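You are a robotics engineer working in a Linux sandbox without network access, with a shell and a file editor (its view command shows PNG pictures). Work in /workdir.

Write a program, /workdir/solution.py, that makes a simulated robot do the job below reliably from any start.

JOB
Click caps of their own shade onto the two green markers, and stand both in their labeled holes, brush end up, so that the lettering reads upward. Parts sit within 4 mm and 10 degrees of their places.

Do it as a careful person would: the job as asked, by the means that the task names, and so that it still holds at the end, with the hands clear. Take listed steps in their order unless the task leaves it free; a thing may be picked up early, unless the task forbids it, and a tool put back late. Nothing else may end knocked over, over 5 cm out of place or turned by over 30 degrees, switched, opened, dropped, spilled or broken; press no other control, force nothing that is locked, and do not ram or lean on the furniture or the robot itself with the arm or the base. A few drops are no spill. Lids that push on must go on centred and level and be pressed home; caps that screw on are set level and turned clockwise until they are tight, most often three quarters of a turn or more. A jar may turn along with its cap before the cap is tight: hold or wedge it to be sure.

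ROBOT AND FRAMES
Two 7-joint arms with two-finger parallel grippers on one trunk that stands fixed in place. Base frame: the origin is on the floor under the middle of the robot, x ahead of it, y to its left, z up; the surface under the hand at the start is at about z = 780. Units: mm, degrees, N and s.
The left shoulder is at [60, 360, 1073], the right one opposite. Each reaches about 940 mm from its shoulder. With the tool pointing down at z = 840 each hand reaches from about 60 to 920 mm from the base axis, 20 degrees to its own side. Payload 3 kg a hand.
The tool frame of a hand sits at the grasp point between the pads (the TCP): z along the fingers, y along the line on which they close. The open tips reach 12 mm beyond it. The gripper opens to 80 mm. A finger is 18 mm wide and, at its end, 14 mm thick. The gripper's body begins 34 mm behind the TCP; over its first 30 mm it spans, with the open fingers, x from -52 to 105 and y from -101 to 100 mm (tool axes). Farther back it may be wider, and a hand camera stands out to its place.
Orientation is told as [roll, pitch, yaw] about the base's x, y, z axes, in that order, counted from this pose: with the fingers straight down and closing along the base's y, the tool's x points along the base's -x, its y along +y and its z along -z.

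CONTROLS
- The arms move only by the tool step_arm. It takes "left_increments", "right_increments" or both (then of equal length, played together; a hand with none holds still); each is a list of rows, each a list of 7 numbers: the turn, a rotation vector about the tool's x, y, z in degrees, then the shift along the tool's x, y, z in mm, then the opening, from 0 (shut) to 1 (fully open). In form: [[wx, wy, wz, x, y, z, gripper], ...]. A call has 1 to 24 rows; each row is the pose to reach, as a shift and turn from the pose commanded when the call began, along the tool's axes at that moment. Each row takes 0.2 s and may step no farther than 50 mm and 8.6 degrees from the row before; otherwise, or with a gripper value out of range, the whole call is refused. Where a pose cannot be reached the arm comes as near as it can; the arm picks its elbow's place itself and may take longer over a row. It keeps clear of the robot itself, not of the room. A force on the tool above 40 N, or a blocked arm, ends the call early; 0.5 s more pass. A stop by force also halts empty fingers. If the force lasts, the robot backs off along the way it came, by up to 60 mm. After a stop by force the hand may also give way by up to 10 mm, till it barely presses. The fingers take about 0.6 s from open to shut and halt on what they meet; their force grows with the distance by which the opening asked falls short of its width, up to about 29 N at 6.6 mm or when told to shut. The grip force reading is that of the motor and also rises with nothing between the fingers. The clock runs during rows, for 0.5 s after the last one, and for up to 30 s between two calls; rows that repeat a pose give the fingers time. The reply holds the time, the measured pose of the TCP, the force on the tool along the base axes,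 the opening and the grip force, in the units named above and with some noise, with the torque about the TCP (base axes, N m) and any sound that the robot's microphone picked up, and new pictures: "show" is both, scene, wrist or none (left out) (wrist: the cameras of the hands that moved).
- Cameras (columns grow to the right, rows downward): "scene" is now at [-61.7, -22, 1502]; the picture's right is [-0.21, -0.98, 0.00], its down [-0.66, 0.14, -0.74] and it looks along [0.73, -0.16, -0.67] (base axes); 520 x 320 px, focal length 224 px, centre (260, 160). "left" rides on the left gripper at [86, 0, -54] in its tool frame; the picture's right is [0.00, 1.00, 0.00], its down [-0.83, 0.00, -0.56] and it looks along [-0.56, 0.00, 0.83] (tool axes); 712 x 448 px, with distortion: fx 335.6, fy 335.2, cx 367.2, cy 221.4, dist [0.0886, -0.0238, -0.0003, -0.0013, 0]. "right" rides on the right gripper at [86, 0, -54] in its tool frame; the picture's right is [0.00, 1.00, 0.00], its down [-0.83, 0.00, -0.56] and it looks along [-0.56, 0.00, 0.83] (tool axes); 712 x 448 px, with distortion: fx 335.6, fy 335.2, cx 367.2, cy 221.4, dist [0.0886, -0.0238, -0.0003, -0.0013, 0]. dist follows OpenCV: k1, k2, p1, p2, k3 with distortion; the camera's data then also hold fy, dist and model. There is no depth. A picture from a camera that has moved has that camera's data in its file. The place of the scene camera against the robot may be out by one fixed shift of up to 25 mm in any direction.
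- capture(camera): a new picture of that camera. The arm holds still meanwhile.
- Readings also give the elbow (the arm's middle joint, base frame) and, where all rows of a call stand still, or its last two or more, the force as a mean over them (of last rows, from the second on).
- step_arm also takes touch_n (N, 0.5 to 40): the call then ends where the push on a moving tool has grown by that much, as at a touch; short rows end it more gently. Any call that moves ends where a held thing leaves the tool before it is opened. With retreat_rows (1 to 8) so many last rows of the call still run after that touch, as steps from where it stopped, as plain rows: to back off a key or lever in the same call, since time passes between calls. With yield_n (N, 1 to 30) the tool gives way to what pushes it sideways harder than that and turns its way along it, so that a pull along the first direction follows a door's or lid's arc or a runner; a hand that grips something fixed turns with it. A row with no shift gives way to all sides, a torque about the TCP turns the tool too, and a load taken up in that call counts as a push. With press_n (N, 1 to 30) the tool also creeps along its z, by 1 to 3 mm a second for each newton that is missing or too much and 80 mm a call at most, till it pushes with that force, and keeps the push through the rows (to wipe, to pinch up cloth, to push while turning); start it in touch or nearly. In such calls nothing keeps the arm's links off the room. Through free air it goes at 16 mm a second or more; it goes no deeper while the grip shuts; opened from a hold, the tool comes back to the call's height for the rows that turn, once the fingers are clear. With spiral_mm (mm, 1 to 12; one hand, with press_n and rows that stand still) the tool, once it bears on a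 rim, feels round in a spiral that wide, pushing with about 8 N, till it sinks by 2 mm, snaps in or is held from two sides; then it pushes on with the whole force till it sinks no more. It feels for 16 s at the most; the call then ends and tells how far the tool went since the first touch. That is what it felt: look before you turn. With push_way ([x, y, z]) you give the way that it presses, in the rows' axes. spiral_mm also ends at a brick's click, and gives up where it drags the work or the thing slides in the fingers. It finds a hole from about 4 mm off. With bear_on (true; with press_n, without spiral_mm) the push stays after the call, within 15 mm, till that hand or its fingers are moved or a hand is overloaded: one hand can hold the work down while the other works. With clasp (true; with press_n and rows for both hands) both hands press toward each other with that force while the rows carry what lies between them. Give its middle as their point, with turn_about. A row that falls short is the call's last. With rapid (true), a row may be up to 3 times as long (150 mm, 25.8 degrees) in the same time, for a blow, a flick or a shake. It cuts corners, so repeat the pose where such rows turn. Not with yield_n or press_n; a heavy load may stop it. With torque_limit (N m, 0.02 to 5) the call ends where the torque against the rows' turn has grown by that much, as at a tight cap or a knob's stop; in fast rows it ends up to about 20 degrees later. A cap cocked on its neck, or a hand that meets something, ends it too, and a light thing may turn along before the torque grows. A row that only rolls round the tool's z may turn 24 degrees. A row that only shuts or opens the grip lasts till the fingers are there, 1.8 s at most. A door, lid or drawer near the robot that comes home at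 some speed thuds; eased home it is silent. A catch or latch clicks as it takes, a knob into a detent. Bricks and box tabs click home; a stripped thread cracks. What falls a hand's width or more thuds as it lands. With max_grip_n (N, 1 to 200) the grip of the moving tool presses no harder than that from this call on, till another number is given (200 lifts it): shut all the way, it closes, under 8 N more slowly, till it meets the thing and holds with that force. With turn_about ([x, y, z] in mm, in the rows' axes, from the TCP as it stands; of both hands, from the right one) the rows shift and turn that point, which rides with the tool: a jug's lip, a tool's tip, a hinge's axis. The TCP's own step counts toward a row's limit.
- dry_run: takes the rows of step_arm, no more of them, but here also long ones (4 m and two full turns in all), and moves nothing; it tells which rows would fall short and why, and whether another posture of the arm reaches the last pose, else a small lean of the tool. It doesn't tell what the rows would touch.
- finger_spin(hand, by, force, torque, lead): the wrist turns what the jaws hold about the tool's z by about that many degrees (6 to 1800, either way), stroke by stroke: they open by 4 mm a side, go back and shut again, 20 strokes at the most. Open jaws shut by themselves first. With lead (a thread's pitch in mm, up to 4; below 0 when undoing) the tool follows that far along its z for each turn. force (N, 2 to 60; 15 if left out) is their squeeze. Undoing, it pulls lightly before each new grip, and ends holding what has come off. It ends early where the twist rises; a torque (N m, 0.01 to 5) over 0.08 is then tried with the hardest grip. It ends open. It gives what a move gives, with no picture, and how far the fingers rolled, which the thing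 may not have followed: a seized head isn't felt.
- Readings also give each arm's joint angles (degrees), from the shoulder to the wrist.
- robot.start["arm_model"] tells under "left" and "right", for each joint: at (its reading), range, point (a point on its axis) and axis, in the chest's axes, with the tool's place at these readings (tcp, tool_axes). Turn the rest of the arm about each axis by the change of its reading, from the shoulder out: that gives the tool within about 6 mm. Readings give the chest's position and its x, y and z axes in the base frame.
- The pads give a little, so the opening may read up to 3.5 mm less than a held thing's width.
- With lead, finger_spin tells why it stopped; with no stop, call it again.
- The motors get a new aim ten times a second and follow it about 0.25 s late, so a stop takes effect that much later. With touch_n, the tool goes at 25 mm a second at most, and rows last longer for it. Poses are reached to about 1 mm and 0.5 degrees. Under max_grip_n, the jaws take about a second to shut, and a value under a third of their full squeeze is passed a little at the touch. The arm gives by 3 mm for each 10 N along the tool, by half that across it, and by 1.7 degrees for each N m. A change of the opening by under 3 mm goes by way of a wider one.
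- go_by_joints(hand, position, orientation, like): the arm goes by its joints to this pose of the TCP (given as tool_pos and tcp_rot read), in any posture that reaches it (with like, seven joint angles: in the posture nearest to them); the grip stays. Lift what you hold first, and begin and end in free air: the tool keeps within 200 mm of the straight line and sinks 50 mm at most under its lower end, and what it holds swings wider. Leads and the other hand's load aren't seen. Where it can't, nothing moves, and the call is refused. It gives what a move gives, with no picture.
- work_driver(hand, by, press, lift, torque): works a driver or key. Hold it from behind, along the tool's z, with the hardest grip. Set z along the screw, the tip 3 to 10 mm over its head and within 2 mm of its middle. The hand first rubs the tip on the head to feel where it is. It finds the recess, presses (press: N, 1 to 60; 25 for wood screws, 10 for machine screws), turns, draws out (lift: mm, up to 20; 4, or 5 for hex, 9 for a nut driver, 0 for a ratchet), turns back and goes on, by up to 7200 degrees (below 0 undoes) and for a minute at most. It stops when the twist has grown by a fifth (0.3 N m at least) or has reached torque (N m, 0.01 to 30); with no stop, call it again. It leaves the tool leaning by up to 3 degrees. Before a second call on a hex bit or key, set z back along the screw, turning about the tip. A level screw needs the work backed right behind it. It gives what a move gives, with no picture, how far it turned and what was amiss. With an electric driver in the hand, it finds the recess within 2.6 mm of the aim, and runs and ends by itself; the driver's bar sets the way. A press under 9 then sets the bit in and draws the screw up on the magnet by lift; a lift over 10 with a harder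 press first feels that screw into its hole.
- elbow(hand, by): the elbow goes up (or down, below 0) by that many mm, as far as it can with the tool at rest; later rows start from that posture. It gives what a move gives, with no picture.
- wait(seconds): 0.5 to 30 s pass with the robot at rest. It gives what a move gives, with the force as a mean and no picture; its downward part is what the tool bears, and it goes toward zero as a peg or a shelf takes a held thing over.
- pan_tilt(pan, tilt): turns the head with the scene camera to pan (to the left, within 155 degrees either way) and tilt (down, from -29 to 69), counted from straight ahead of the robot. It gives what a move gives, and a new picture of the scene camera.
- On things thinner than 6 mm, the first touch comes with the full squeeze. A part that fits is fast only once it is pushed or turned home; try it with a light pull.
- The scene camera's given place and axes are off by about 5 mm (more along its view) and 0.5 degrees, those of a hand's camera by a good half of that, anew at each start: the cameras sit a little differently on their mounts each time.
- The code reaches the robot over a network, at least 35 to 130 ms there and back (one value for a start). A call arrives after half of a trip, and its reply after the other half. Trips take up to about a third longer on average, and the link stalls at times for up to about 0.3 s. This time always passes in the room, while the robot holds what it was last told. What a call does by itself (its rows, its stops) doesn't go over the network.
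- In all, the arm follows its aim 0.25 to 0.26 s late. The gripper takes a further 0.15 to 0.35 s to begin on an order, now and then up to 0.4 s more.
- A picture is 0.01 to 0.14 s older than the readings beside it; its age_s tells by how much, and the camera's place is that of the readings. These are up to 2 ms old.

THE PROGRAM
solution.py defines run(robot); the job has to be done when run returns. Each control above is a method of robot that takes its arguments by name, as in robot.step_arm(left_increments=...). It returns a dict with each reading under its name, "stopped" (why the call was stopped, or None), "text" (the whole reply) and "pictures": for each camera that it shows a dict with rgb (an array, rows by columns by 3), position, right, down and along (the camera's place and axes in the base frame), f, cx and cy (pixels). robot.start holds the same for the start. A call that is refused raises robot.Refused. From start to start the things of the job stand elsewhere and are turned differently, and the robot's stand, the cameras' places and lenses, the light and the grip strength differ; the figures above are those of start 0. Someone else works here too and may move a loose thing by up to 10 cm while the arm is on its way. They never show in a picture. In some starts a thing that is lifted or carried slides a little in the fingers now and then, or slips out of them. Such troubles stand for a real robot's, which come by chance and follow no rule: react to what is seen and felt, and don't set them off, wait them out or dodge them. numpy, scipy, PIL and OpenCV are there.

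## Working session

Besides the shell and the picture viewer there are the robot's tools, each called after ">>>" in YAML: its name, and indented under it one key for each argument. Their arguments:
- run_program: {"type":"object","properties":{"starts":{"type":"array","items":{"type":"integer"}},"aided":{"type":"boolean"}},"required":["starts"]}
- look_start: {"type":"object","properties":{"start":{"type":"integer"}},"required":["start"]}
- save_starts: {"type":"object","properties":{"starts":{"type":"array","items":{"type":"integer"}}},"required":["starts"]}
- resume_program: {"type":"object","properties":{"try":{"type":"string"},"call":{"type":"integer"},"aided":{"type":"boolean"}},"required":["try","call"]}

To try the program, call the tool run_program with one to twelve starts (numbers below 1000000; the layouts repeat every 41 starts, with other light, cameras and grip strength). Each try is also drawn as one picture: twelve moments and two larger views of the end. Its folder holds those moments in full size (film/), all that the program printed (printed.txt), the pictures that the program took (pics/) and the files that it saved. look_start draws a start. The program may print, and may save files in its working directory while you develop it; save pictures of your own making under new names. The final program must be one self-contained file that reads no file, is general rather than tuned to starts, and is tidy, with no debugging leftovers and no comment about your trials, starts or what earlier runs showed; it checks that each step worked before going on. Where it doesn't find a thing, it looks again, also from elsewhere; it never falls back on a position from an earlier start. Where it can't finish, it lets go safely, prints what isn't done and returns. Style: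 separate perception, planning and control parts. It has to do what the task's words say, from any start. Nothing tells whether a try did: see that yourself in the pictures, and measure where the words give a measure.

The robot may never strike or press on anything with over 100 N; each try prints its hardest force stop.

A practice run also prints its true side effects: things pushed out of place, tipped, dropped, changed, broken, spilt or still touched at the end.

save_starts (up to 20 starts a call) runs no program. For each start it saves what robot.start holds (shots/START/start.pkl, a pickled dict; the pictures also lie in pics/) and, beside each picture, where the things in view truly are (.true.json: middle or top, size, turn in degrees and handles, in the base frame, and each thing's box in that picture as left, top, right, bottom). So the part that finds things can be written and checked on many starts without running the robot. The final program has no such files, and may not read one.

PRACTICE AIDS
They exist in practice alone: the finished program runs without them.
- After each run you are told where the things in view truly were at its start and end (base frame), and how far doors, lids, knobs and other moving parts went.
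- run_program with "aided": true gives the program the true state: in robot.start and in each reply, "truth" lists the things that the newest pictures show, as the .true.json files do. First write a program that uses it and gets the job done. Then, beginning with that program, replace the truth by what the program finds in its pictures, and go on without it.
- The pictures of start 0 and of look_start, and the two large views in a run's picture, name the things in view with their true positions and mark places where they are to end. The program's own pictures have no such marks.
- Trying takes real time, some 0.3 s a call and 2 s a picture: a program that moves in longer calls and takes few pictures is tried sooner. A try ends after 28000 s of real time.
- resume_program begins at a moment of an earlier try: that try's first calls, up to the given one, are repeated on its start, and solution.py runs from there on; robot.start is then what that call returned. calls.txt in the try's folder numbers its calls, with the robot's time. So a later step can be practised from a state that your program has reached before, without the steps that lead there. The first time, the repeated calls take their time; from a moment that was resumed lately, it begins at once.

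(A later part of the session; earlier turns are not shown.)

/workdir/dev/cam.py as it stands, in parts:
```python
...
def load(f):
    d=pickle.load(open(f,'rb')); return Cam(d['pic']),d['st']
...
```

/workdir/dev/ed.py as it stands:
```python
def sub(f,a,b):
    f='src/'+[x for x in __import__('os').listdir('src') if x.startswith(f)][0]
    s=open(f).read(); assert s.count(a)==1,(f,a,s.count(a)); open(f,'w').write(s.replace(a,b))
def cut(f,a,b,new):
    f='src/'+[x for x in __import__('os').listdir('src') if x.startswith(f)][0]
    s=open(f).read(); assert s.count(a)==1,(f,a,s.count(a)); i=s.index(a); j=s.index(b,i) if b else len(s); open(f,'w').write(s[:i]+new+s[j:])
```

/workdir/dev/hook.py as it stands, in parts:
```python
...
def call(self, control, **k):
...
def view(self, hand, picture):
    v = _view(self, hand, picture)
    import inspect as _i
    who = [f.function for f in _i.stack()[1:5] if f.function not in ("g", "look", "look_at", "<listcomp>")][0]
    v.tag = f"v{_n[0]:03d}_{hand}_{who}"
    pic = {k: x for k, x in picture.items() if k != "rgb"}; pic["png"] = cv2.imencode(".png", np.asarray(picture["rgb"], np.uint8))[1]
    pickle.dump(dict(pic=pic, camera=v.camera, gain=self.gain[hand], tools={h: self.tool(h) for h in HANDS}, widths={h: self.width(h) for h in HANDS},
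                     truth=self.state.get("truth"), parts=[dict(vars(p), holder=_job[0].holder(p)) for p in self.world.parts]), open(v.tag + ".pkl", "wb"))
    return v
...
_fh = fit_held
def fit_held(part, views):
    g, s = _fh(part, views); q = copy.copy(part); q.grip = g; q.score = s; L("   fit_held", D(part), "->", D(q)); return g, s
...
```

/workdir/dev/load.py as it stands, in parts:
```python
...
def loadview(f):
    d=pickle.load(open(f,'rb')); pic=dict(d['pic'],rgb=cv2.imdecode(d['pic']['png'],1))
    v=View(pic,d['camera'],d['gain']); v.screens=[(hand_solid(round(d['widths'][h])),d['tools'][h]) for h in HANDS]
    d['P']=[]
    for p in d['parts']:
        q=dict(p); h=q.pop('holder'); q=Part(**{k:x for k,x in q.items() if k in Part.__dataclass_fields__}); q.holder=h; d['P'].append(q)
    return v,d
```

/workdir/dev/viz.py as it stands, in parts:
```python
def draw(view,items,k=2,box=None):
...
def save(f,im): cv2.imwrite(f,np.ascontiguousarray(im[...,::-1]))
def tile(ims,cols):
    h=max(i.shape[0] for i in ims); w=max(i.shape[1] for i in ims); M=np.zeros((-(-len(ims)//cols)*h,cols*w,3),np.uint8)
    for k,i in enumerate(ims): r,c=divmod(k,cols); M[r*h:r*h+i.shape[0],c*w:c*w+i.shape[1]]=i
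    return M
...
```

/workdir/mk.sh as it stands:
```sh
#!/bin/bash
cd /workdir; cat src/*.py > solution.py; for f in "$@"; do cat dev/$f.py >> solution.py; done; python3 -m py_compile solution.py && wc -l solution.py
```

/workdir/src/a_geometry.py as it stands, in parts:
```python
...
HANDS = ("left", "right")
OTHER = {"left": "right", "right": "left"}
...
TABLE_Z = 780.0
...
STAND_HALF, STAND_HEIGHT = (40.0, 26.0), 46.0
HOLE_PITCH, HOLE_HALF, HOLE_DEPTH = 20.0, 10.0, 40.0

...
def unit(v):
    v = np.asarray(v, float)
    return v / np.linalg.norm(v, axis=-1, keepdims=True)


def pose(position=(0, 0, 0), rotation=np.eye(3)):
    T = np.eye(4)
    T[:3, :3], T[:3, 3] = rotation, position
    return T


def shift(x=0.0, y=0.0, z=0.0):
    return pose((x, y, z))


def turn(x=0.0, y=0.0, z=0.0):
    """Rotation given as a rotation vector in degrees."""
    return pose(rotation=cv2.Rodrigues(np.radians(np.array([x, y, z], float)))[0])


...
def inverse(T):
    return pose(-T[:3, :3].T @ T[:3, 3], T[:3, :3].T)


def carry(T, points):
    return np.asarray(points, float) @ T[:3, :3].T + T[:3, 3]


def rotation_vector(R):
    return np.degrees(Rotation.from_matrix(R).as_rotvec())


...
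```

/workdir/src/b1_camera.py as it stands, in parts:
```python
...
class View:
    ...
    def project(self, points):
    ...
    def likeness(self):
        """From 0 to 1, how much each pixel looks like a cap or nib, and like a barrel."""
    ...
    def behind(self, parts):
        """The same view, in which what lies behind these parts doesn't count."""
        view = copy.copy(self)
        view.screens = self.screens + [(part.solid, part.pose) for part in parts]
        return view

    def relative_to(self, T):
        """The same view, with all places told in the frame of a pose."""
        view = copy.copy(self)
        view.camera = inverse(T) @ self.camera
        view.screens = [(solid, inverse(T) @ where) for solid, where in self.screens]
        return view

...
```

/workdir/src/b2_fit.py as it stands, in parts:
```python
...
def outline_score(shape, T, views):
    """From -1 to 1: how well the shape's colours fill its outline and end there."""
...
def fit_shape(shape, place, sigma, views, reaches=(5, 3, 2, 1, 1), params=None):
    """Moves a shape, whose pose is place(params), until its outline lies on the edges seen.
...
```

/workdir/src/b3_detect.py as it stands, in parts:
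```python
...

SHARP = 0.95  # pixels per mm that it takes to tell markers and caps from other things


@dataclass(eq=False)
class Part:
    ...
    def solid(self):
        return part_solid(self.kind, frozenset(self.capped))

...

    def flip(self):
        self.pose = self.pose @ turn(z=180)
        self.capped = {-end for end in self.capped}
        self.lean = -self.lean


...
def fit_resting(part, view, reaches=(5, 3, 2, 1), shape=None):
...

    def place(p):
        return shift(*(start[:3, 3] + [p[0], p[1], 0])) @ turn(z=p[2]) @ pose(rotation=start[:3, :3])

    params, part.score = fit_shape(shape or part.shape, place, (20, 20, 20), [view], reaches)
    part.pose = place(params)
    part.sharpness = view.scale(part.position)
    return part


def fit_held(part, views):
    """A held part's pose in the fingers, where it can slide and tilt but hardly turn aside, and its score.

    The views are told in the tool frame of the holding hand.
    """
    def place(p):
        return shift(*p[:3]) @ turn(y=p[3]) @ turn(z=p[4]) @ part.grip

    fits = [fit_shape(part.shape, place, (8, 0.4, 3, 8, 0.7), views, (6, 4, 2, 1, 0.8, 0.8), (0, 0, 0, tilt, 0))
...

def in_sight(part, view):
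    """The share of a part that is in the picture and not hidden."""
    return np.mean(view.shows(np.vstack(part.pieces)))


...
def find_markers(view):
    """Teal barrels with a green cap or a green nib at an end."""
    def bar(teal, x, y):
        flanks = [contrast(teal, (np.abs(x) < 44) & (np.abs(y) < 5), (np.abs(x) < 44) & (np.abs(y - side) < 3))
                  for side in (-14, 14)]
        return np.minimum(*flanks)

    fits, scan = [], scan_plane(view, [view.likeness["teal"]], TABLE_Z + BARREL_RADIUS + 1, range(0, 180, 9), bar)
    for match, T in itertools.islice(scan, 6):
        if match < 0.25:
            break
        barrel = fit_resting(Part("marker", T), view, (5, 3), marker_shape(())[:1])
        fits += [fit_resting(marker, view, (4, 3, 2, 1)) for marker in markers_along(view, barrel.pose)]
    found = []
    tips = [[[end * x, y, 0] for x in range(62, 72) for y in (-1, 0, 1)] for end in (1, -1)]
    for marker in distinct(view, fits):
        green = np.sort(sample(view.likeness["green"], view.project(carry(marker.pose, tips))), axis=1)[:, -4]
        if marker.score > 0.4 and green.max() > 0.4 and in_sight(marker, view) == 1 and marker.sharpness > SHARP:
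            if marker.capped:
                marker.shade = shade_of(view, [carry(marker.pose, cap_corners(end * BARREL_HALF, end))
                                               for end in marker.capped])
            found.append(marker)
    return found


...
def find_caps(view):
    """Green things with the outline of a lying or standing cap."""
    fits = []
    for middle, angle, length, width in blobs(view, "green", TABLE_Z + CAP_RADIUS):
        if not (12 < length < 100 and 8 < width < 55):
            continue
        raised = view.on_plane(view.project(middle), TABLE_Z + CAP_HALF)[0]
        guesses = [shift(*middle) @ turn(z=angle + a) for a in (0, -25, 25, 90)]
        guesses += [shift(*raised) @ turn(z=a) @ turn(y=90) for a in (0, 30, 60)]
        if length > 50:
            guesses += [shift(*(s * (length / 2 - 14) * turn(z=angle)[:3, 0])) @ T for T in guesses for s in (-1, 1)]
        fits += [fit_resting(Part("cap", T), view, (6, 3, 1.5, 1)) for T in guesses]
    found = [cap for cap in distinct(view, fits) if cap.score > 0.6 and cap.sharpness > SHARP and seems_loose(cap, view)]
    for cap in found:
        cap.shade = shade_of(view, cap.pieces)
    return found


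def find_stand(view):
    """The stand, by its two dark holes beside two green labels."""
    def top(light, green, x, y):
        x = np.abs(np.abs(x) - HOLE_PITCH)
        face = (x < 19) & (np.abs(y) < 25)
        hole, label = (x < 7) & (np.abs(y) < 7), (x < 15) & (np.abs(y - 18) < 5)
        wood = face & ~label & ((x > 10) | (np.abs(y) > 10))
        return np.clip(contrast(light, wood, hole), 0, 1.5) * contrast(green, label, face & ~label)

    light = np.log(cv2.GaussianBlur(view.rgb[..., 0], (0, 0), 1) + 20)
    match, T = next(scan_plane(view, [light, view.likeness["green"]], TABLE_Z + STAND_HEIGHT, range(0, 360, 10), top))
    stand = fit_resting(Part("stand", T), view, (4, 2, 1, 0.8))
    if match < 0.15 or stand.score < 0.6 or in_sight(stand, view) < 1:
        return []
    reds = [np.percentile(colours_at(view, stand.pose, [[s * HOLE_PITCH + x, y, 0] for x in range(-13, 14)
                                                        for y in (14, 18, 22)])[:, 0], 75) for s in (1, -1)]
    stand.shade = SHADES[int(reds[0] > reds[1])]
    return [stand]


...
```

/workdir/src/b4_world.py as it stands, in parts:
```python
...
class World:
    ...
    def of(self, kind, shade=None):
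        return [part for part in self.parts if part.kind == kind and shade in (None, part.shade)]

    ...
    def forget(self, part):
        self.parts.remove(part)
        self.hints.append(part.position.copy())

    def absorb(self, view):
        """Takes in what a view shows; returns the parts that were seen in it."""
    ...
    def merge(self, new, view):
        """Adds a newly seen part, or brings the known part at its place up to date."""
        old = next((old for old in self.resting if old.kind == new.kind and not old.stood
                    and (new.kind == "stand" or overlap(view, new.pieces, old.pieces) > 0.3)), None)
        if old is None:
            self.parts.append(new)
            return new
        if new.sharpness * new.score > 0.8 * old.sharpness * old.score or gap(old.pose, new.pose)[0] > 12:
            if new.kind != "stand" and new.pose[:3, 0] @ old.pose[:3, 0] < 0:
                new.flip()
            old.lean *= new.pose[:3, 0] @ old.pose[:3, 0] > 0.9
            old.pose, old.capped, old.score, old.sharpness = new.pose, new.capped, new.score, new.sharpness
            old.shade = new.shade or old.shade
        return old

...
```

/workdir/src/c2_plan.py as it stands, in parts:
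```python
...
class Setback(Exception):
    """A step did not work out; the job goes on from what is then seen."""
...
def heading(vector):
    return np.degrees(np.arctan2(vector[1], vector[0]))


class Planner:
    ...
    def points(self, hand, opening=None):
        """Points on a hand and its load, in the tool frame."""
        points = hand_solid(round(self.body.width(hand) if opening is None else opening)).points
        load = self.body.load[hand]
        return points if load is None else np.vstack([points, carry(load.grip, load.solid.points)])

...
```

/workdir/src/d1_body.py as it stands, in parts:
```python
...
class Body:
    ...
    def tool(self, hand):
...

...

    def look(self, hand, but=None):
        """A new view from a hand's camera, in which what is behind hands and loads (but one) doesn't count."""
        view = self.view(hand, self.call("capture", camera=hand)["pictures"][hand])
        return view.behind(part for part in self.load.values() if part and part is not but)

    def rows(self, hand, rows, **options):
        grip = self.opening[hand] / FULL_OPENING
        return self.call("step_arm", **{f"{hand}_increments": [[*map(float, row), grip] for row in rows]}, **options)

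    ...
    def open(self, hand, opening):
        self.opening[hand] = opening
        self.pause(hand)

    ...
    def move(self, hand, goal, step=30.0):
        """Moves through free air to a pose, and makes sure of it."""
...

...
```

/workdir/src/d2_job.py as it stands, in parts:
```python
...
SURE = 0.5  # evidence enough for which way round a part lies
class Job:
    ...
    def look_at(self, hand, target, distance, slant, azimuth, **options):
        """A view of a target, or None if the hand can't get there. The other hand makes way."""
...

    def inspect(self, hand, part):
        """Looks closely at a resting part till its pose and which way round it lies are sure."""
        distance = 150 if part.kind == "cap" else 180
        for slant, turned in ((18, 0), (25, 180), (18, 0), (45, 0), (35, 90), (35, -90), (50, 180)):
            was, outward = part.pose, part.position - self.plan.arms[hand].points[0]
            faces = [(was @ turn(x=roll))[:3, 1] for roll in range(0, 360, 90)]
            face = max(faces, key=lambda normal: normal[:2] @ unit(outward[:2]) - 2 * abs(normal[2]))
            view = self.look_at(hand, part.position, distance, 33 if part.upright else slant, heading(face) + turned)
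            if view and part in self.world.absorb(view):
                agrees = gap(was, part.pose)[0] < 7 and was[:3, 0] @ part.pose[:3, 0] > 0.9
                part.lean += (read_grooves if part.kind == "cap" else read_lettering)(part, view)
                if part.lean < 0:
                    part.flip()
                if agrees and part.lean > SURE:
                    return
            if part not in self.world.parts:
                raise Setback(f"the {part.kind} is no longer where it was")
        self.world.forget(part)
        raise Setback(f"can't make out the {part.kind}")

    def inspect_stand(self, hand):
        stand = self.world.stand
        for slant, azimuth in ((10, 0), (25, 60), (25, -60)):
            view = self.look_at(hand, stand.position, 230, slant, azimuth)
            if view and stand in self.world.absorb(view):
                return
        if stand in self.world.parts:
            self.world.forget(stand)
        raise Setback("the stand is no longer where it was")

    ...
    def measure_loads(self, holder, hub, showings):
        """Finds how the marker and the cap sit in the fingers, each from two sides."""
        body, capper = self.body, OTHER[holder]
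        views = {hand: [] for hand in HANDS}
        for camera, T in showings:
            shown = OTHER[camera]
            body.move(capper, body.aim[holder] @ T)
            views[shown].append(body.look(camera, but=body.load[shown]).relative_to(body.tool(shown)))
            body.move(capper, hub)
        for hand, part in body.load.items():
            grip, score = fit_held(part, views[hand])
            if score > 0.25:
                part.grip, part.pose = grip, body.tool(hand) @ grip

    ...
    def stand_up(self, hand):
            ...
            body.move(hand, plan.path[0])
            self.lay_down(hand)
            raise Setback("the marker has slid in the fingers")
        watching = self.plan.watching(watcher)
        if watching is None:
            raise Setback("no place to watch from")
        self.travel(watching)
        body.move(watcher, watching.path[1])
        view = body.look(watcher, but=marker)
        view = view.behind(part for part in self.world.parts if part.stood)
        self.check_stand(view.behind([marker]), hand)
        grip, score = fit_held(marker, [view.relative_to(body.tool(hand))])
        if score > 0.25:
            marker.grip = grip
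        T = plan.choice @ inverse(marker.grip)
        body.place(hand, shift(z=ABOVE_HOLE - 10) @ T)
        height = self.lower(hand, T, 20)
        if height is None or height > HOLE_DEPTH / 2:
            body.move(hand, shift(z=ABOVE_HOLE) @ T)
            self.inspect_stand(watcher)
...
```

```bash
cd /workdir && head -20 dev/viz.py; cat > t_held.py <<'E'
exec(open('dev/load.py').read())
def held_case(run,tags):
    views=[]
    for t in tags:
        v,d=loadview(glob.glob(f'runs/{run}/v{t}*.pkl')[0]); cam=glob.glob(f'runs/{run}/v{t}*.pkl')[0].split('_')[2]
        part=[p for p in d['P'] if p.holder==OTHER[cam]][0]; own=[p for p in d['P'] if p.holder==cam]
        views.append(v.behind(own).relative_to(d['tools'][OTHER[cam]]))
    t=d['truth']; t=t['things'] if isinstance(t,dict) else t
    tr=[x for x in t if x['name']==f'{part.shade} green marker'] if part.kind=='marker' else []
    true=carry(inverse(d['tools'][OTHER[cam]]),tr[0]['centre'])-15*part.grip[:3,0] if tr else None
    return part,views,true
if __name__=='__main__':
    part,views,true=held_case(sys.argv[1],sys.argv[2:])
    g,s=fit_held(part,views); print(part.grip[:3,3],g[:3,3],s,true)
    ims=[]
    for v in views:
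        v2=copy.copy(v); v2.rgb=np.dstack([v.likeness["teal"]*0,v.likeness['green']*255,v.likeness['teal']*255])
        ims+=[draw(v,[(part.shape,g)],1.3,(640,440)),draw(v2,[(part.shape,g)],1.3,(640,440))]
    save('v/r.png',tile(ims,2))
E
OMP_NUM_THREADS=1 python3 t_held.py 021_start1 119 122
```

```text
def draw(view,items,k=2,box=None):
    im=cv2.resize(np.clip(view.rgb,0,255).astype(np.uint8),None,fx=k,fy=k,interpolation=cv2.INTER_CUBIC)
    allp=[]
    for shape,T in items:
        _,px,n,col=outline(shape,T,view); allp+=list(px)
        for u,m,c in zip(px,n,col):
            a=np.round((u+.5)*k-.5).astype(int); cv2.line(im,tuple(a),tuple(np.round(a+m*3).astype(int)),(255,0,0) if c=='green' else (255,255,0),1)
    if box and not allp: return cv2.resize(im,box)
    if box and allp:
        c=(np.min(allp,0)+np.max(allp,0))/2*k; im=cv2.getRectSubPix(im,box,tuple(map(float,c)))
    return im
def save(f,im): cv2.imwrite(f,np.ascontiguousarray(im[...,::-1]))
def tile(ims,cols):
    h=max(i.shape[0] for i in ims); w=max(i.shape[1] for i in ims); M=np.zeros((-(-len(ims)//cols)*h,cols*w,3),np.uint8)
    for k,i in enumerate(ims): r,c=divmod(k,cols); M[r*h:r*h+i.shape[0],c*w:c*w+i.shape[1]]=i
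    return M
def label(im,t): cv2.putText(im,t,(3,14),0,.45,(0,0,0),3); cv2.putText(im,t,(3,14),0,.45,(255,255,255),1); return im
[-0.2  0.   9.4] [ 7.9 -0.3  6.8] 0.55324024 [ 0.  -0.3  7.5]
```

View /workdir/v/r.png

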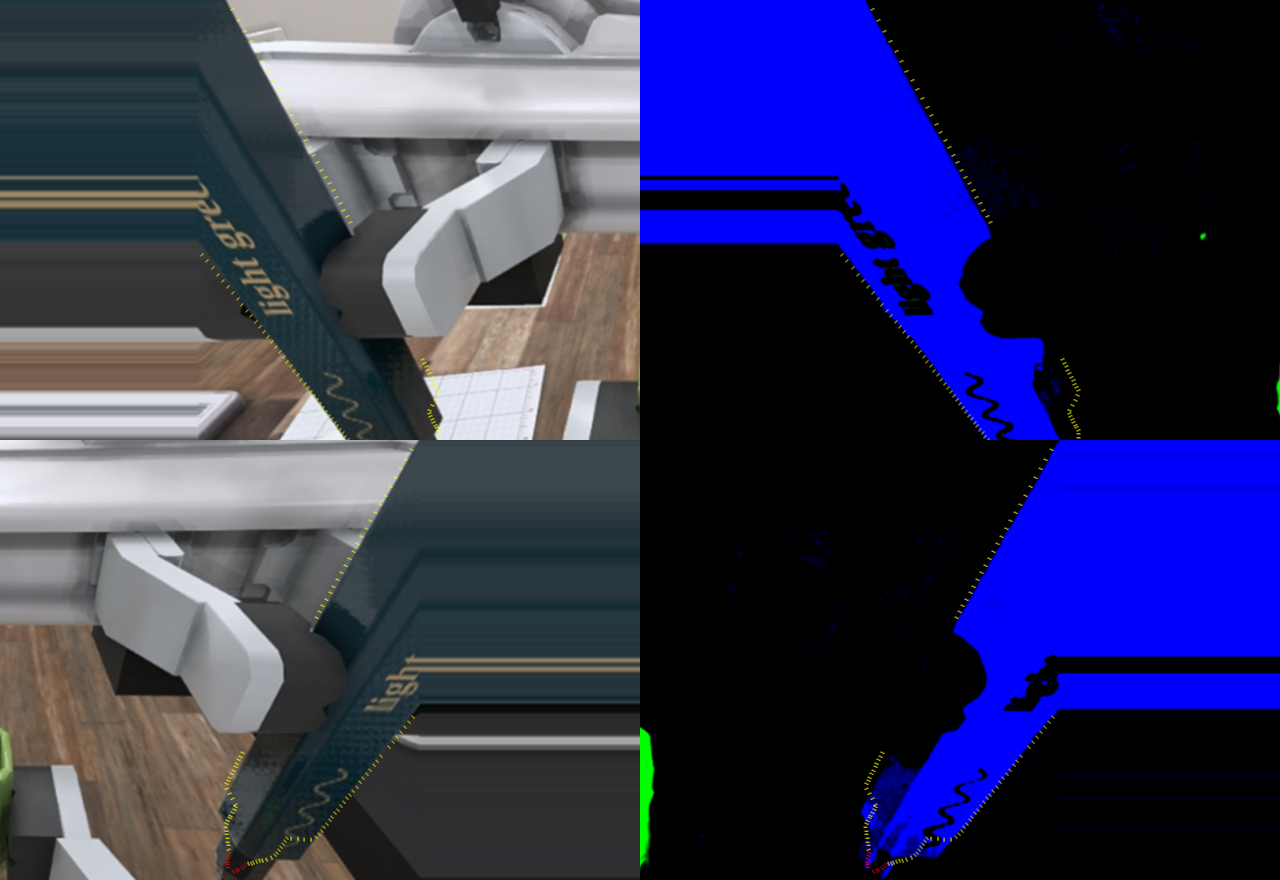

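```bash
cd /workdir && cat > t_heldall.py <<'E'
exec(open('dev/load.py').read())
import os
def cases(run):
    fs=sorted(glob.glob(f'{run}/v*measure_loads.pkl')); out=[]
    while len(fs)>1:
        a,b=fs[:2]
        if a.split('_')[2]==b.split('_')[2] and int(os.path.basename(b)[1:4])-int(os.path.basename(a)[1:4])<5: out.append([a,b]); fs=fs[2:]
        else: fs=fs[1:]
    return out+[[f] for f in sorted(glob.glob(f'{run}/v*stand_up.pkl'))]
rng=np.random.default_rng(0); slide=float(sys.argv[1])
for run in sys.argv[2:]:
  for fs in cases(run):
    views=[]; cam=fs[0].split('_')[2]
    for f in fs:
        v,d=loadview(f); parts=[p for p in d['P'] if p.holder==OTHER[cam]]
        views.append(v.behind([p for p in d['P'] if p.holder==cam or p.stood]).relative_to(d['tools'][OTHER[cam]]))
    if not parts or not d['truth']: continue
    part=parts[0]; t=d['truth']; t=t['things'] if isinstance(t,dict) else t
    tr=[np.array(x['centre']) for x in t if x['name'].startswith(part.shade) and x['name'].endswith(part.kind)]
    if not tr: continue
    tr=min(tr,key=lambda c:np.linalg.norm(c-part.position))
    true=carry(inverse(d['tools'][OTHER[cam]]),tr)
    part.grip=part.grip@shift(slide*rng.choice([-1,1])*(1 if part.kind=='marker' else 0.3))
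    t0=time.time(); g,s=fit_held(part,views); e=carry(inverse(g),true)-[15*(part.kind=='marker'),0,0]
    print(fs[0][5:-4][:24],part.kind,len(part.capped),'err',e,f's{s:.2f} t{time.time()-t0:.1f}','  <<<' if np.abs(e).max()>2.2 else '')
E
python3 - <<'E'
exec(open('dev/ed.py').read())
cut('b3','''    def place(p):
        return shift(*p[:3]) @ turn(y=p[3])''','def in_sight','''    def place(p):
        return shift(y=p[1]) @ turn(y=p[3]) @ turn(z=p[4]) @ shift(*p[2] * across) @ part.grip @ shift(p[0])

    def fit(params, reaches):
        return fit_shape(part.shape, place, (8, 0.4, 3, 8, 0.7), views, reaches, params)

    def merit(params):
        return outline_score(part.shape, place(params), views) - abs(params[0]) / 1000

    across, reach = np.cross(part.grip[:3, 0], [0, 1, 0]), 0.6 * part.solid.points[:, 0].max()
    params = max((fit((0, 0, 0, tilt, 0), (6, 4, 2))[0] for tilt in (0, -12, 12)), key=merit)
    params = max((np.r_[slide, params[1:]] for slide in np.arange(-reach, reach, 1.2)), key=merit)
    params, score = fit(params, (2, 1, 0.8, 0.8))
    return place(params), score


''')
sub('a_','HOLE_PITCH, HOLE_HALF, HOLE_DEPTH = 20.0, 10.0, 40.0','HOLE_PITCH, HOLE_DEPTH = 20.0, 36.0')
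E
grep -n HOLE_HALF src/*; (OMP_NUM_THREADS=1 python3 t_heldall.py 0 runs/021* runs/019* runs/015* > v/p0.txt &  OMP_NUM_THREADS=1 python3 t_heldall.py 18 runs/021* runs/019* runs/015* > v/p1.txt; wait); paste <(cut -c1-85 v/p0.txt) <(cut -d' ' -f4- v/p1.txt)
```

```text
021_start1/v045_right_me marker 1 err [ 0.  -0.   0.2] s0.81 t1.8 	err [-0.  -0.   0.2] s0.81 t1.8 
021_start1/v051_left_mea cap 0 err [ 0.4  0.2 -0.1] s0.99 t0.7 	err [ 0.4  0.2 -0.1] s0.99 t0.4 
021_start1/v119_left_mea marker 0 err [ 0.8  0.1 -0.6] s0.62 t1.7 	err [-19.6   0.1  -0.5] s0.55 t1.7   <<<
021_start1/v125_right_me cap 0 err [ 0.3 -0.4  0.6] s1.00 t0.4 	err [ 0.3 -0.4  0.6] s1.00 t0.4 
021_start1/v163_left_mea marker 1 err [-0.8 -0.3 -0.5] s0.77 t1.6 	err [-0.8 -0.3 -0.5] s0.77 t1.7 
021_start1/v169_right_me cap 0 err [ 0.2 -0.3  0.4] s0.99 t0.4 	err [ 0.2 -0.3  0.4] s0.99 t0.4 
021_start1/v223_right_st marker 2 err [ 1.1 -0.7 -0.5] s0.85 t0.9 	err [ 1.1 -0.7 -0.5] s0.85 t0.9 
021_start1/v259_right_st marker 2 err [-0.  -1.  -0.3] s0.83 t1.0 	err [-0.  -1.  -0.3] s0.83 t0.9 
021_start3/v056_right_me marker 1 err [0.5 0.8 0.1] s0.67 t2.0 	err [0.6 0.8 0.1] s0.66 t1.6 
021_start3/v062_left_mea cap 0 err [ 0.9 -0.6  0.3] s0.96 t0.5 	err [ 0.9 -0.6  0.3] s0.96 t0.5 
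021_start3/v132_left_mea marker 0 err [ 0.6 -0.5  0. ] s0.56 t1.7 	err [-11.9  -0.5   0.1] s0.56 t1.8   <<<
021_start3/v138_right_me cap 0 err [-0.4  0.5  0.2] s1.00 t0.4 	err [-0.4  0.5  0.2] s1.00 t0.4 
021_start3/v189_left_mea marker 1 err [-0.5 -0.6 -1.1] s0.66 t1.6 	err [-0.6 -0.6 -1.1] s0.67 t1.6 
021_start3/v195_right_me cap 0 err [-0.6  0.7  0.6] s0.95 t0.5 	err [-0.6  0.7  0.6] s0.95 t0.4 
021_start3/v252_right_st marker 2 err [ 0.5 -0.5 -0.2] s0.81 t0.9 	err [ 0.4 -0.5 -0.2] s0.81 t1.0 
021_start3/v291_right_st marker 2 err [0.3 0.  0.2] s0.74 t0.9 	err [0.3 0.1 0.2] s0.74 t0.9 
021_start4/v055_right_me marker 1 err [-0.3 -0.4 -1.3] s0.80 t1.6 	err [-0.3 -0.4 -1.3] s0.80 t1.7 
021_start4/v061_left_mea cap 0 err [ 0.3  0.8 -0.3] s0.96 t0.4 	err [ 0.2  0.7 -0.3] s0.96 t0.5 
021_start4/v129_left_mea marker 0 err [ 1.  -0.  -1.2] s0.68 t1.8 	err [-17.1   0.3   0. ] s0.49 t1.7   <<<
021_start4/v135_right_me cap 0 err [-0.1  0.  -0.4] s0.97 t0.5 	err [-0.1  0.  -0.4] s0.97 t0.4 
021_start4/v177_left_mea marker 1 err [-0.5 -0.6 -0.9] s0.73 t1.6 	err [-0.2 -0.5 -0.7] s0.74 t1.5 
021_start4/v183_right_me cap 0 err [-0.7  0.  -0.6] s0.97 t0.5 	err [-0.7  0.  -0.6] s0.97 t0.4 
021_start4/v235_right_st marker 2 err [-0.4 -0.1  0.6] s0.78 t0.8 	err [-0.4 -0.   0.7] s0.78 t0.8 
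021_start4/v281_right_st marker 2 err [-0.3 -1.   1.1] s0.75 t0.9 	err [-0.3 -1.   1.1] s0.75 t0.8 
019_start3/v055_left_mea marker 0 err [ 1.6  0.3 -0. ] s0.60 t1.7 	err [-8.   0.2  0.1] s0.59 t1.7   <<<
019_start3/v061_right_me cap 0 err [ 0.1  0.3 -0.2] s0.99 t0.5 	err [ 0.1  0.3 -0.2] s0.99 t0.4 
019_start3/v107_left_mea marker 1 err [-0.6 -1.1 -0.8] s0.68 t1.7 	err [-0.6 -1.1 -0.8] s0.68 t1.5 
019_start3/v113_right_me cap 0 err [-0.5  0.7  0.8] s0.96 t0.4 	err [-0.5  0.7  0.8] s0.96 t0.4 
019_start57/v048_left_me marker 0 err [-0.2 -0.1 -0.3] s0.68 t1.7 	err [-8.2 -0.1  0. ] s0.63 t1.7   <<<
019_start57/v054_right_m cap 0 err [-0.  -0.2 -0.4] s1.00 t0.5 	err [-0.  -0.2 -0.4] s1.00 t0.4 
019_start57/v090_left_me marker 1 err [-0.4 -0.8 -0.7] s0.67 t1.8 	err [-0.6 -0.8 -0.6] s0.67 t1.8 
019_start57/v096_right_m cap 0 err [-0.6 -0.6 -0. ] s0.95 t0.5 	err [-0.6 -0.6 -0. ] s0.95 t0.5 
015_start1/v040_right_me marker 1 err [ 0.6  0.3 -0.5] s0.74 t1.4 	err [ 0.6  0.3 -0.5] s0.74 t1.8 
015_start1/v046_left_mea cap 0 err [ 0.3 -0.3  0.1] s0.87 t0.4 	err [ 0.3 -0.3  0.1] s0.89 t0.4 
015_start1/v103_left_mea marker 0 err [-0.2  0.5  0.5] s0.64 t2.0 	err [-0.2  0.5  0.5] s0.64 t1.6 
015_start1/v109_right_me cap 0 err [-0.   0.5  0.6] s1.00 t0.5 	err [-0.   0.5  0.6] s1.00 t0.4 
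015_start1/v142_left_mea marker 1 err [-1.3 -0.4 -0.6] s0.73 t1.6 	err [-0.6 -0.3 -0.7] s0.69 t1.6 
015_start1/v148_right_me cap 0 err [ 0.3 -0.3 -0.1] s0.99 t0.4 	err [ 0.3 -0.3 -0.1] s0.99 t0.4 
015_start16/v060_right_m marker 1 err [-0.7 -0.5 -0.5] s0.77 t1.7 	err [-0.7 -0.5 -0.5] s0.77 t1.7 
015_start16/v066_left_me cap 0 err [-0.1 -0.1  0. ] s0.95 t0.4 	err [-0.1 -0.1  0. ] s0.95 t0.5 
015_start16/v077_right_m marker 1 err [-0.8 -0.8 -0.9] s0.77 t1.7 	err [-0.7 -0.8 -1. ] s0.77 t1.6 
```

```bash
cd /workdir && cat > t_heldall.py <<'E'
exec(open('dev/load.py').read())
import os
def cases(run):
    fs=sorted(glob.glob(f'{run}/v*measure_loads.pkl')); out=[]
    while len(fs)>3:
        if int(os.path.basename(fs[3])[1:4])-int(os.path.basename(fs[0])[1:4])<12: out+=[(fs[:4],h) for h in HANDS]; fs=fs[4:]
        else: fs=fs[1:]
    return out
rng=np.random.default_rng(0); slide=float(sys.argv[1])
for run in sys.argv[2:]:
  for fs,hand in cases(run):
    views=[]
    for f in fs:
        v,d=loadview(f); parts=[p for p in d['P'] if p.holder==hand]
        views.append(v.behind([p for p in d['P'] if p.holder==OTHER[hand] or p.stood]).relative_to(d['tools'][hand]))
    if not parts or not d['truth']: continue
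    part=parts[0]; t=d['truth']; t=t['things'] if isinstance(t,dict) else t
    tr=[np.array(x['centre']) for x in t if x['name'].startswith(part.shade) and x['name'].endswith(part.kind)]
    if not tr: continue
    tr=min(tr,key=lambda c:np.linalg.norm(c-part.position))
    true=carry(inverse(d['tools'][hand]),tr)
    part.grip=part.grip@shift(slide*rng.choice([-1,1])*(1 if part.kind=='marker' else 0.3))
    t0=time.time(); g,s=fit_held(part,views); e=carry(inverse(g),true)-[15*(part.kind=='marker'),0,0]
    print(fs[0][5:-4][:16],part.kind,len(part.capped),'err',e,f's{s:.2f} t{time.time()-t0:.1f}','  <<<' if np.abs(e).max()>2.2 else '')
E
(OMP_NUM_THREADS=1 python3 t_heldall.py 0 runs/021* runs/019* runs/015* > v/p0.txt &  OMP_NUM_THREADS=1 python3 t_heldall.py 18 runs/021* runs/019* runs/015* > v/p1.txt; wait); paste <(cut -c1-85 v/p0.txt) <(cut -d' ' -f4- v/p1.txt)
```

```text
021_start1/v045_ marker 1 err [ 0.4  0.4 -0.4] s0.85 t3.2 	err [ 0.4  0.4 -0.4] s0.85 t3.0 
021_start1/v045_ cap 0 err [ 0.1  0.2 -0.1] s0.97 t0.8 	err [ 0.1  0.2 -0.1] s0.97 t0.8 
021_start1/v119_ cap 0 err [ 0.4 -0.3  0.2] s0.93 t0.7 	err [ 0.4 -0.3  0.2] s0.93 t0.8 
021_start1/v119_ marker 0 err [-0.3  0.1 -0.7] s0.70 t3.3 	err [-0.8  0.1 -0.6] s0.68 t3.5 
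021_start1/v163_ cap 0 err [ 0.3 -0.2  0.3] s0.99 t0.8 	err [ 0.3 -0.2  0.3] s0.99 t0.8 
021_start1/v163_ marker 1 err [-1.5 -0.1 -0.5] s0.80 t3.7 	err [-0.2 -0.1 -0.6] s0.79 t3.4 
021_start3/v056_ marker 1 err [ 0.2 -0.1 -0.3] s0.78 t3.2 	err [ 0.2 -0.1 -0.3] s0.78 t3.0 
021_start3/v056_ cap 0 err [ 0.6 -0.6 -0.2] s0.98 t0.8 	err [ 0.6 -0.6 -0.2] s0.98 t0.8 
021_start3/v132_ cap 0 err [-0.3  0.5 -0.1] s0.95 t0.8 	err [-0.3  0.5 -0.1] s0.95 t0.8 
021_start3/v132_ marker 0 err [-0.5 -0.4  0.2] s0.65 t3.1 	err [-0.6 -0.5  0.2] s0.64 t3.3 
021_start3/v189_ cap 0 err [-0.6  0.5  0.3] s0.95 t0.8 	err [-0.6  0.5  0.3] s0.95 t0.8 
021_start3/v189_ marker 1 err [-0.8 -0.  -0.6] s0.76 t3.0 	err [-0.8 -0.  -0.6] s0.76 t3.0 
021_start4/v055_ marker 1 err [ 0.2 -0.7 -0.4] s0.80 t3.0 	err [ 0.2 -0.7 -0.4] s0.80 t3.1 
021_start4/v055_ cap 0 err [ 0.2  1.  -0.3] s0.96 t0.8 	err [ 0.2  1.  -0.3] s0.96 t0.8 
021_start4/v129_ cap 0 err [-0.2 -0.  -0.3] s0.94 t0.8 	err [-0.2 -0.  -0.3] s0.94 t0.8 
021_start4/v129_ marker 0 err [ 0.3 -0.3 -1. ] s0.75 t3.3 	err [ 0.2 -0.3 -0.9] s0.75 t3.2 
021_start4/v177_ cap 0 err [-0.9 -0.2 -0.8] s0.95 t0.8 	err [-0.9 -0.2 -0.8] s0.95 t0.8 
021_start4/v177_ marker 1 err [ 0.2  0.2 -0.4] s0.76 t3.2 	err [-0.2  0.2 -0.4] s0.77 t2.8 
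019_start3/v055_ cap 0 err [ 0.1  0.3 -0.3] s0.95 t0.8 	err [ 0.1  0.3 -0.3] s0.95 t0.7 
019_start3/v055_ marker 0 err [ 0.4  0.2 -0.9] s0.69 t3.3 	err [ 0.2  0.2 -0.9] s0.69 t3.1 
019_start3/v107_ cap 0 err [-0.6  0.5  0.4] s0.95 t0.7 	err [-0.6  0.5  0.4] s0.95 t0.8 
019_start3/v107_ marker 1 err [-0.4 -0.1 -0.4] s0.76 t3.0 	err [-0.4 -0.1 -0.4] s0.77 t2.9 
019_start57/v048 cap 0 err [-0.  -0.2 -0.5] s0.95 t0.8 	err [-0.  -0.2 -0.5] s0.95 t0.7 
019_start57/v048 marker 0 err [-0.2  0.4 -0. ] s0.72 t3.5 	err [-0.4  0.4  0. ] s0.72 t3.6 
019_start57/v090 cap 0 err [-0.6 -0.6 -0.2] s0.96 t0.8 	err [-0.6 -0.6 -0.2] s0.96 t0.8 
019_start57/v090 marker 1 err [-0.3 -0.2 -0.2] s0.76 t3.1 	err [-0.4 -0.2 -0.2] s0.75 t3.2 
015_start1/v040_ marker 1 err [ 0.4  0.2 -0.4] s0.81 t3.1 	err [ 0.4  0.2 -0.4] s0.81 t3.3 
015_start1/v040_ cap 0 err [ 0.2 -0.5 -0. ] s0.81 t0.7 	err [ 0.2 -0.5 -0.1] s0.81 t0.8 
015_start1/v103_ cap 0 err [-0.   0.5  0.6] s0.96 t0.7 	err [-0.   0.5  0.6] s0.96 t0.7 
015_start1/v103_ marker 0 err [-0.8  0.2  0.3] s0.71 t2.5 	err [-0.9  0.2  0.3] s0.71 t2.6 
015_start1/v142_ cap 0 err [ 0.2 -0.3 -0.1] s0.99 t0.7 	err [ 0.2 -0.3 -0.1] s0.99 t0.5 
015_start1/v142_ marker 1 err [-1.2  0.1 -0.7] s0.73 t2.7 	err [-0.6  0.1 -0.7] s0.72 t2.8 
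015_start16/v060 marker 1 err [ 0.9 -0.1 -0.3] s0.73 t2.9 	err [ 0.8 -0.1 -0.3] s0.73 t2.7 
015_start16/v060 cap 0 err [ 0.  -0.1 -0.1] s0.96 t0.7 	err [ 0.  -0.1 -0.1] s0.97 t0.5 
```

```bash
cd /workdir && python3 - <<'E'
exec(open('dev/ed.py').read())
cut('d2','''        for camera, T in showings:
            shown''','''        for hand, part in body.load.items():
            grip''','''        for camera, T in showings:
            body.move(capper, body.aim[holder] @ T)
            view = body.capture(camera)
            for hand in HANDS:
                views[hand].append(view.behind([body.load[OTHER[hand]]]).relative_to(body.tool(hand)))
            body.move(capper, hub)
''')
cut('d1','    def look(self','    def rows(','''    def capture(self, hand):
        return self.view(hand, self.call("capture", camera=hand)["pictures"][hand])

    def look(self, hand):
        """A new view from a hand's camera, in which what is behind the loads doesn't count."""
        return self.capture(hand).behind(filter(None, self.load.values()))

''')
sub('d2','''        view = body.look(watcher, but=marker)
        view = view.behind(part for part in self.world.parts if part.stood)
''','''        view = body.capture(watcher).behind(part for part in self.world.parts if part.stood)
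''')
sub('d2','''fit_held(marker, [view.relative_to(body.tool(hand))])''','''fit_held(marker, [v.relative_to(body.tool(hand)) for v in (view, body.capture(hand))])''')
sub('b3','''def fit_held(part''','''def fit_askew(part, guesses, views):
    """The pose of a part that may lean or lie on something, from several views, and its least score in them."""
    fits, eye = [], views[-1].camera[:3, 3]
    for guess, rise in itertools.product(guesses, (0, 8, 16)):
        start = guess[:3, 3] + (eye - guess[:3, 3]) * rise / (eye[2] - guess[2, 3])

        def place(p):
            return shift(*(start + p[:3])) @ turn(*p[3:]) @ pose(rotation=guess[:3, :3])

        T = place(fit_shape(part.shape, place, (20, 20, 20, 5, 5, 20), views, (7, 4, 2, 1, 0.8))[0])
        fits.append((T, min(outline_score(part.shape, T, [view]) for view in views)))
        if fits[-1][1] > 0.75:
            break
    return max(fits, key=lambda fit: fit[1])


def fit_held(part''')
E
sed -i 's/"look", "look_at"/"look", "capture", "look_at"/' dev/hook.py
cat > t_askew.py <<'E'
exec(open('dev/load.py').read())
import os
for run in sys.argv[1:]:
    fs=sorted(glob.glob(f'{run}/v*.pkl'))
    for a,b in zip(fs,fs[1:]):
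        if not(a.endswith('_inspect.pkl') and b.endswith(('_pick.pkl','_inspect.pkl'))): continue
        (va,da),(vb,db)=loadview(a),loadview(b)
        P=[p for p in db['P'] if p.grip is None and p.kind!='stand']
        if not P: continue
        part=min(P,key=lambda p:np.linalg.norm(va.project(p.position)-[367,221]))
        t=db['truth']; t=t['things'] if isinstance(t,dict) else t
        tr=[x for x in t if x['name'].startswith(part.shade) and x['name'].endswith(part.kind)]
        if not tr: continue
        tr=min(tr,key=lambda x:np.linalg.norm(x['centre']-part.position))
        t0=time.time(); T,s=fit_askew(part,[part.pose],[va,vb])
        off=[15*(part.kind=='marker'),0,0]
        print(a[5:-12],b[-12:-4],part.kind,'flat',carry(part.pose,off)-tr['centre'],'askew',carry(T,off)-tr['centre'],'z %.1f'%T[2,3],'tilt',rotation_vector(part.pose[:3,:3].T@T[:3,:3]),tr['tilt'],f's{s:.2f} t{time.time()-t0:.1f}')
E
OMP_NUM_THREADS=1 python3 t_askew.py runs/021* runs/015_start16 | cut -c1-170
```

```text
021_start1/v010_left eft_pick marker flat [-0.2 -0.2  1.5] askew [-0.1 -0.1 -0.1] z 786.0 tilt [ 4.7  0.4 -0.1] 90 s0.93 t0.2
021_start1/v025_right ght_pick cap flat [-0.6 -0.   0.5] askew [-0.3  0.   0.3] z 797.3 tilt [-0.8  0.2 -0.3] 0 s0.95 t0.1
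021_start1/v082_right ght_pick marker flat [ 0.3  0.2 -2.5] askew [ 0.  -0.7 -2.3] z 787.5 tilt [ 3.9 -0.6  0.1] 90 s0.74 t0.5
021_start1/v098_left eft_pick cap flat [ 0.7  0.1 -0.2] askew [0.3 0.1 0.2] z 787.2 tilt [-3.7 -0.   0.2] 90 s0.99 t0.1
021_start1/v141_left eft_pick cap flat [ 0.4  0.  -0.2] askew [0.  0.2 0. ] z 787.0 tilt [-7.5  0.2  0.6] 90 s1.00 t0.1
021_start1/v205_left eft_pick marker flat [-0.4  0.5  0.5] askew [-0.3  0.1 -0.5] z 786.5 tilt [-4.2 -0.  -0. ] 90 s0.96 t0.1
021_start1/v240_left eft_pick marker flat [0.6 0.6 0.5] askew [ 0.6  0.  -0.4] z 786.6 tilt [-4.1 -0.1  0.2] 90 s0.96 t0.1
021_start3/v022_left eft_pick marker flat [-0.4  0.3  1.5] askew [-0.2  0.6 -0.2] z 785.9 tilt [ 4.8  0.6 -0.1] 90 s0.93 t0.2
021_start3/v037_right ght_pick cap flat [-0.3 -0.3  0.5] askew [-0.6 -0.4  0.7] z 797.7 tilt [ 0.3 -0.2 -0.1] 0 s0.98 t0.1
021_start3/v094_right ght_pick marker flat [ 0.6 -1.2 -2.5] askew [-0.1 -1.1 -1.1] z 788.7 tilt [ 4.9 -0.6 -0. ] 90 s0.82 t0.2
021_start3/v110_left eft_pick cap flat [ 0.6 -0.3 -0.2] askew [ 0.2 -0.4  0.3] z 787.3 tilt [-1.1 -1.4  0. ] 90 s0.99 t0.1
021_start3/v157_left eft_pick cap flat [ 0.1  0.  -0.2] askew [-0.3  0.3  0. ] z 787.0 tilt [-6.7  0.3  1.1] 90 s0.98 t0.1
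021_start3/v229_left _inspect marker flat [ 0.3  0.7 -0.2] askew [-0.1 -0.2 -0.2] z 786.8 tilt [-2.9 -0.   0.5] 90 s0.79 t0.2
021_start3/v233_left eft_pick marker flat [-0.1 -0.4  0.5] askew [-0.2  0.  -0.7] z 786.3 tilt [ 3.7 -0.1 -0.1] 90 s0.81 t0.2
021_start3/v269_left _inspect marker flat [ 0.3 -1.3 -0.2] askew [ 0.5 -0.7 -0.2] z 786.8 tilt [-1.4 -0.  -0.7] 90 s0.73 t0.6
021_start3/v273_left eft_pick marker flat [ 0.7 -0.9  0.5] askew [ 0.6 -0.4 -0.6] z 786.4 tilt [ 3.3 -0.  -0.1] 90 s0.77 t0.2
021_start4/v022_left eft_pick marker flat [-0.6 -0.   1.5] askew [-0.2  0.1 -0.3] z 785.9 tilt [4.4 0.8 0. ] 90 s0.92 t0.2
021_start4/v037_right ght_pick cap flat [0.3 0.1 0.5] askew [-0.3  0.2  1.6] z 798.6 tilt [-0.8 -0.   0.1] 0 s0.97 t0.1
021_start4/v094_right ght_pick marker flat [ 1.5 -0.6 -2.5] askew [ 0.2 -0.1  0.5] z 790.2 tilt [ 1.1 -1.1 -0.1] 90 s0.78 t0.1
021_start4/v110_left eft_pick cap flat [ 0.9  0.4 -0.2] askew [0.4 0.1 0.9] z 787.9 tilt [-1.6 -1.9 -0.2] 90 s1.00 t0.1
021_start4/v157_left eft_pick cap flat [ 0.5  0.3 -0.2] askew [0.2 0.2 0.2] z 787.2 tilt [-5.5 -1.3  0.3] 90 s0.98 t0.1
021_start4/v217_left eft_pick marker flat [0.4 0.5 0.5] askew [ 0.3  0.3 -0.4] z 786.6 tilt [-4.7 -0.2  0. ] 90 s0.97 t0.2
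021_start4/v253_left _inspect marker flat [ 0.2 -0.6 -0.2] askew [ 0.6  0.  -0.3] z 786.6 tilt [-1.8 -0.3  0. ] 90 s0.76 t0.2
021_start4/v257_left _inspect marker flat [ 0.2 -0.6 -0.2] askew [ 0.7 -0.1 -0.1] z 786.8 tilt [-1.6 -0.4  0. ] 90 s0.76 t0.2
021_start4/v261_left eft_pick marker flat [0.7 0.  0.5] askew [ 0.6 -0.1 -0.1] z 786.9 tilt [-4.  -0.3  0.1] 90 s0.86 t0.1
015_start16/v030_left eft_pick marker flat [-0.3  0.2  1.5] askew [-0.4 -0.2  0.2] z 786.3 tilt [-4.3  0.6 -0.2] 90 s0.93 t0.2
015_start16/v044_right ght_pick cap flat [ 0.2 -0.   0.5] askew [ 0.  -0.1  1.1] z 798.1 tilt [-1.9 -0.6 -0.5] 0 s0.96 t0.1
015_start16/v103_right _inspect cap flat [ 0.3  0.6 -5.5] askew [0.3 0.2 0.8] z 803.8 tilt [  8.3 -11.8  -6.3] 13 s0.94 t0.1
015_start16/v108_right _inspect cap flat [-6.1 -3.  -5.5] askew [-0.2  0.3  0.3] z 803.3 tilt [ -4.9 -12.4  -3.1] 13 s0.93 t0.1
015_start16/v113_right _inspect cap flat [ 4.   1.8 -5.5] askew [ 0.4  0.7 -0.5] z 802.5 tilt [ 15.  -11.4  -6.3] 13 s0.85 t0.1
015_start16/v117_right _inspect cap flat [ 4.   1.8 -5.5] askew [0.  0.3 0.2] z 803.2 tilt [ 19.1 -11.3  -6.2] 13 s0.85 t0.1
015_start16/v121_right _inspect cap flat [ 4.   1.8 -5.5] askew [-0.   0.2  0.4] z 803.4 tilt [ 18.6 -11.1  -6.1] 13 s0.89 t0.1
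015_start16/v125_right _inspect cap flat [ 4.   1.8 -5.5] askew [-0.2  0.4  0.5] z 803.5 tilt [ 18.3 -10.8  -6.8] 13 s0.88 t0.1
015_start16/v136_right _inspect cap flat [ 1.2  1.9 -5.5] askew [-0.1  0.3  0.5] z 803.5 tilt [ 20.4 -11.2  -6.5] 13 s0.87 t0.1
015_start16/v141_right _inspect cap flat [-12.3  -8.8 -16.2] askew [ -7.7  -6.2 -11.5] z 791.5 tilt [-8.6 -4.4  1.9] 13 s0.26 t0.3
```

```bash
cd /workdir && python3 - <<'E'
exec(open('dev/ed.py').read())
cut('b3','def fit_askew(','def fit_held(','''def fit_askew(part, guesses, views):
    """The pose of a part that may lean or lie on something, from several views, and its least score in them."""
    fits, eye = [], views[-1].camera[:3, 3]
    for rise, guess in itertools.product((0, 8, 16), guesses):
        start = shift(*(eye - guess[:3, 3]) * rise / (eye[2] - guess[2, 3])) @ guess

        def place(p):
            return shift(*p[:3]) @ start @ turn(*p[3:])

        roll = 20 if abs(guess[2, 0]) > 0.8 else 0.1
        T = place(fit_shape(part.shape, place, (20, 20, 20, roll, 10, 10), views, (7, 4, 2, 1, 0.8))[0])
        fits.append((T, min(outline_score(part.shape, T, [view]) for view in views)))
        if fits[-1][1] > 0.75:
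            break
    return max(fits, key=lambda fit: fit[1])


''')
sub('b3','''tell markers and caps from other things
''','''tell markers and caps from other things
GOOD_FIT = {"cap": 0.6, "marker": 0.4, "stand": 0.6}  # the score from which an outline counts as found
''')
sub('b3','marker.score > 0.4 and green','marker.score > GOOD_FIT["marker"] and green')
sub('b3','cap.score > 0.6 and','cap.score > GOOD_FIT["cap"] and')
sub('b3','stand.score < 0.6 or','stand.score < GOOD_FIT["stand"] or')
sub('b3','''    def flip(self):''','''    def revise(self, T):
        """Takes a new pose; what was known of its way round counts only if the axis has stayed."""
        self.lean *= T[:3, 0] @ self.pose[:3, 0] > 0.9
        self.pose = T

    def flip(self):''')
sub('b4','''            old.lean *= new.pose[:3, 0] @ old.pose[:3, 0] > 0.9
            old.pose, old.capped, old.score, old.sharpness = new.pose, new.capped, new.score, new.sharpness
''','''            old.revise(new.pose)
            old.capped, old.score, old.sharpness = new.capped, new.score, new.sharpness
''')
cut('d2','    def inspect(self','    def inspect_stand','''    def inspect(self, hand, part):
        """Looks closely at a resting part, from two sides at least, till its pose and its way round are sure."""
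        distance, views = 150 if part.kind == "cap" else 180, []
        for slant, turned in ((18, 0), (25, 180), (42, 0), (35, 90), (35, -90), (18, 0), (50, 180)):
            was, outward = part.pose, part.position - self.plan.arms[hand].points[0]
            faces = [(was @ turn(x=roll))[:3, 1] for roll in range(0, 360, 90)]
            face = max(faces, key=lambda normal: normal[:2] @ unit(outward[:2]) - 2 * abs(normal[2]))
            view = self.look_at(hand, part.position, distance, 33 if part.upright else slant, heading(face) + turned)
            if view is None:
                continue
            views.append(view.behind(self.world.of("stand")))
            seen, placed = part in self.world.absorb(view), False
            if part not in self.world.parts:
                raise Setback(f"the {part.kind} is no longer where it was")
            if len(views) > 1:
                T, score = fit_askew(part, (part.pose, was), views[-2:])
                placed = score > GOOD_FIT[part.kind] and T[2, 3] > TABLE_Z + 3
                if placed:
                    part.revise(T)
            if seen or placed:
                part.lean += (read_grooves if part.kind == "cap" else read_lettering)(part, view)
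                if part.lean < 0:
                    part.flip()
            if placed and part.lean > SURE:
                return
        self.world.forget(part)
        raise Setback(f"can't make out the {part.kind}")

''')
E
./mk.sh hook
```

```text
1833 solution.py
```

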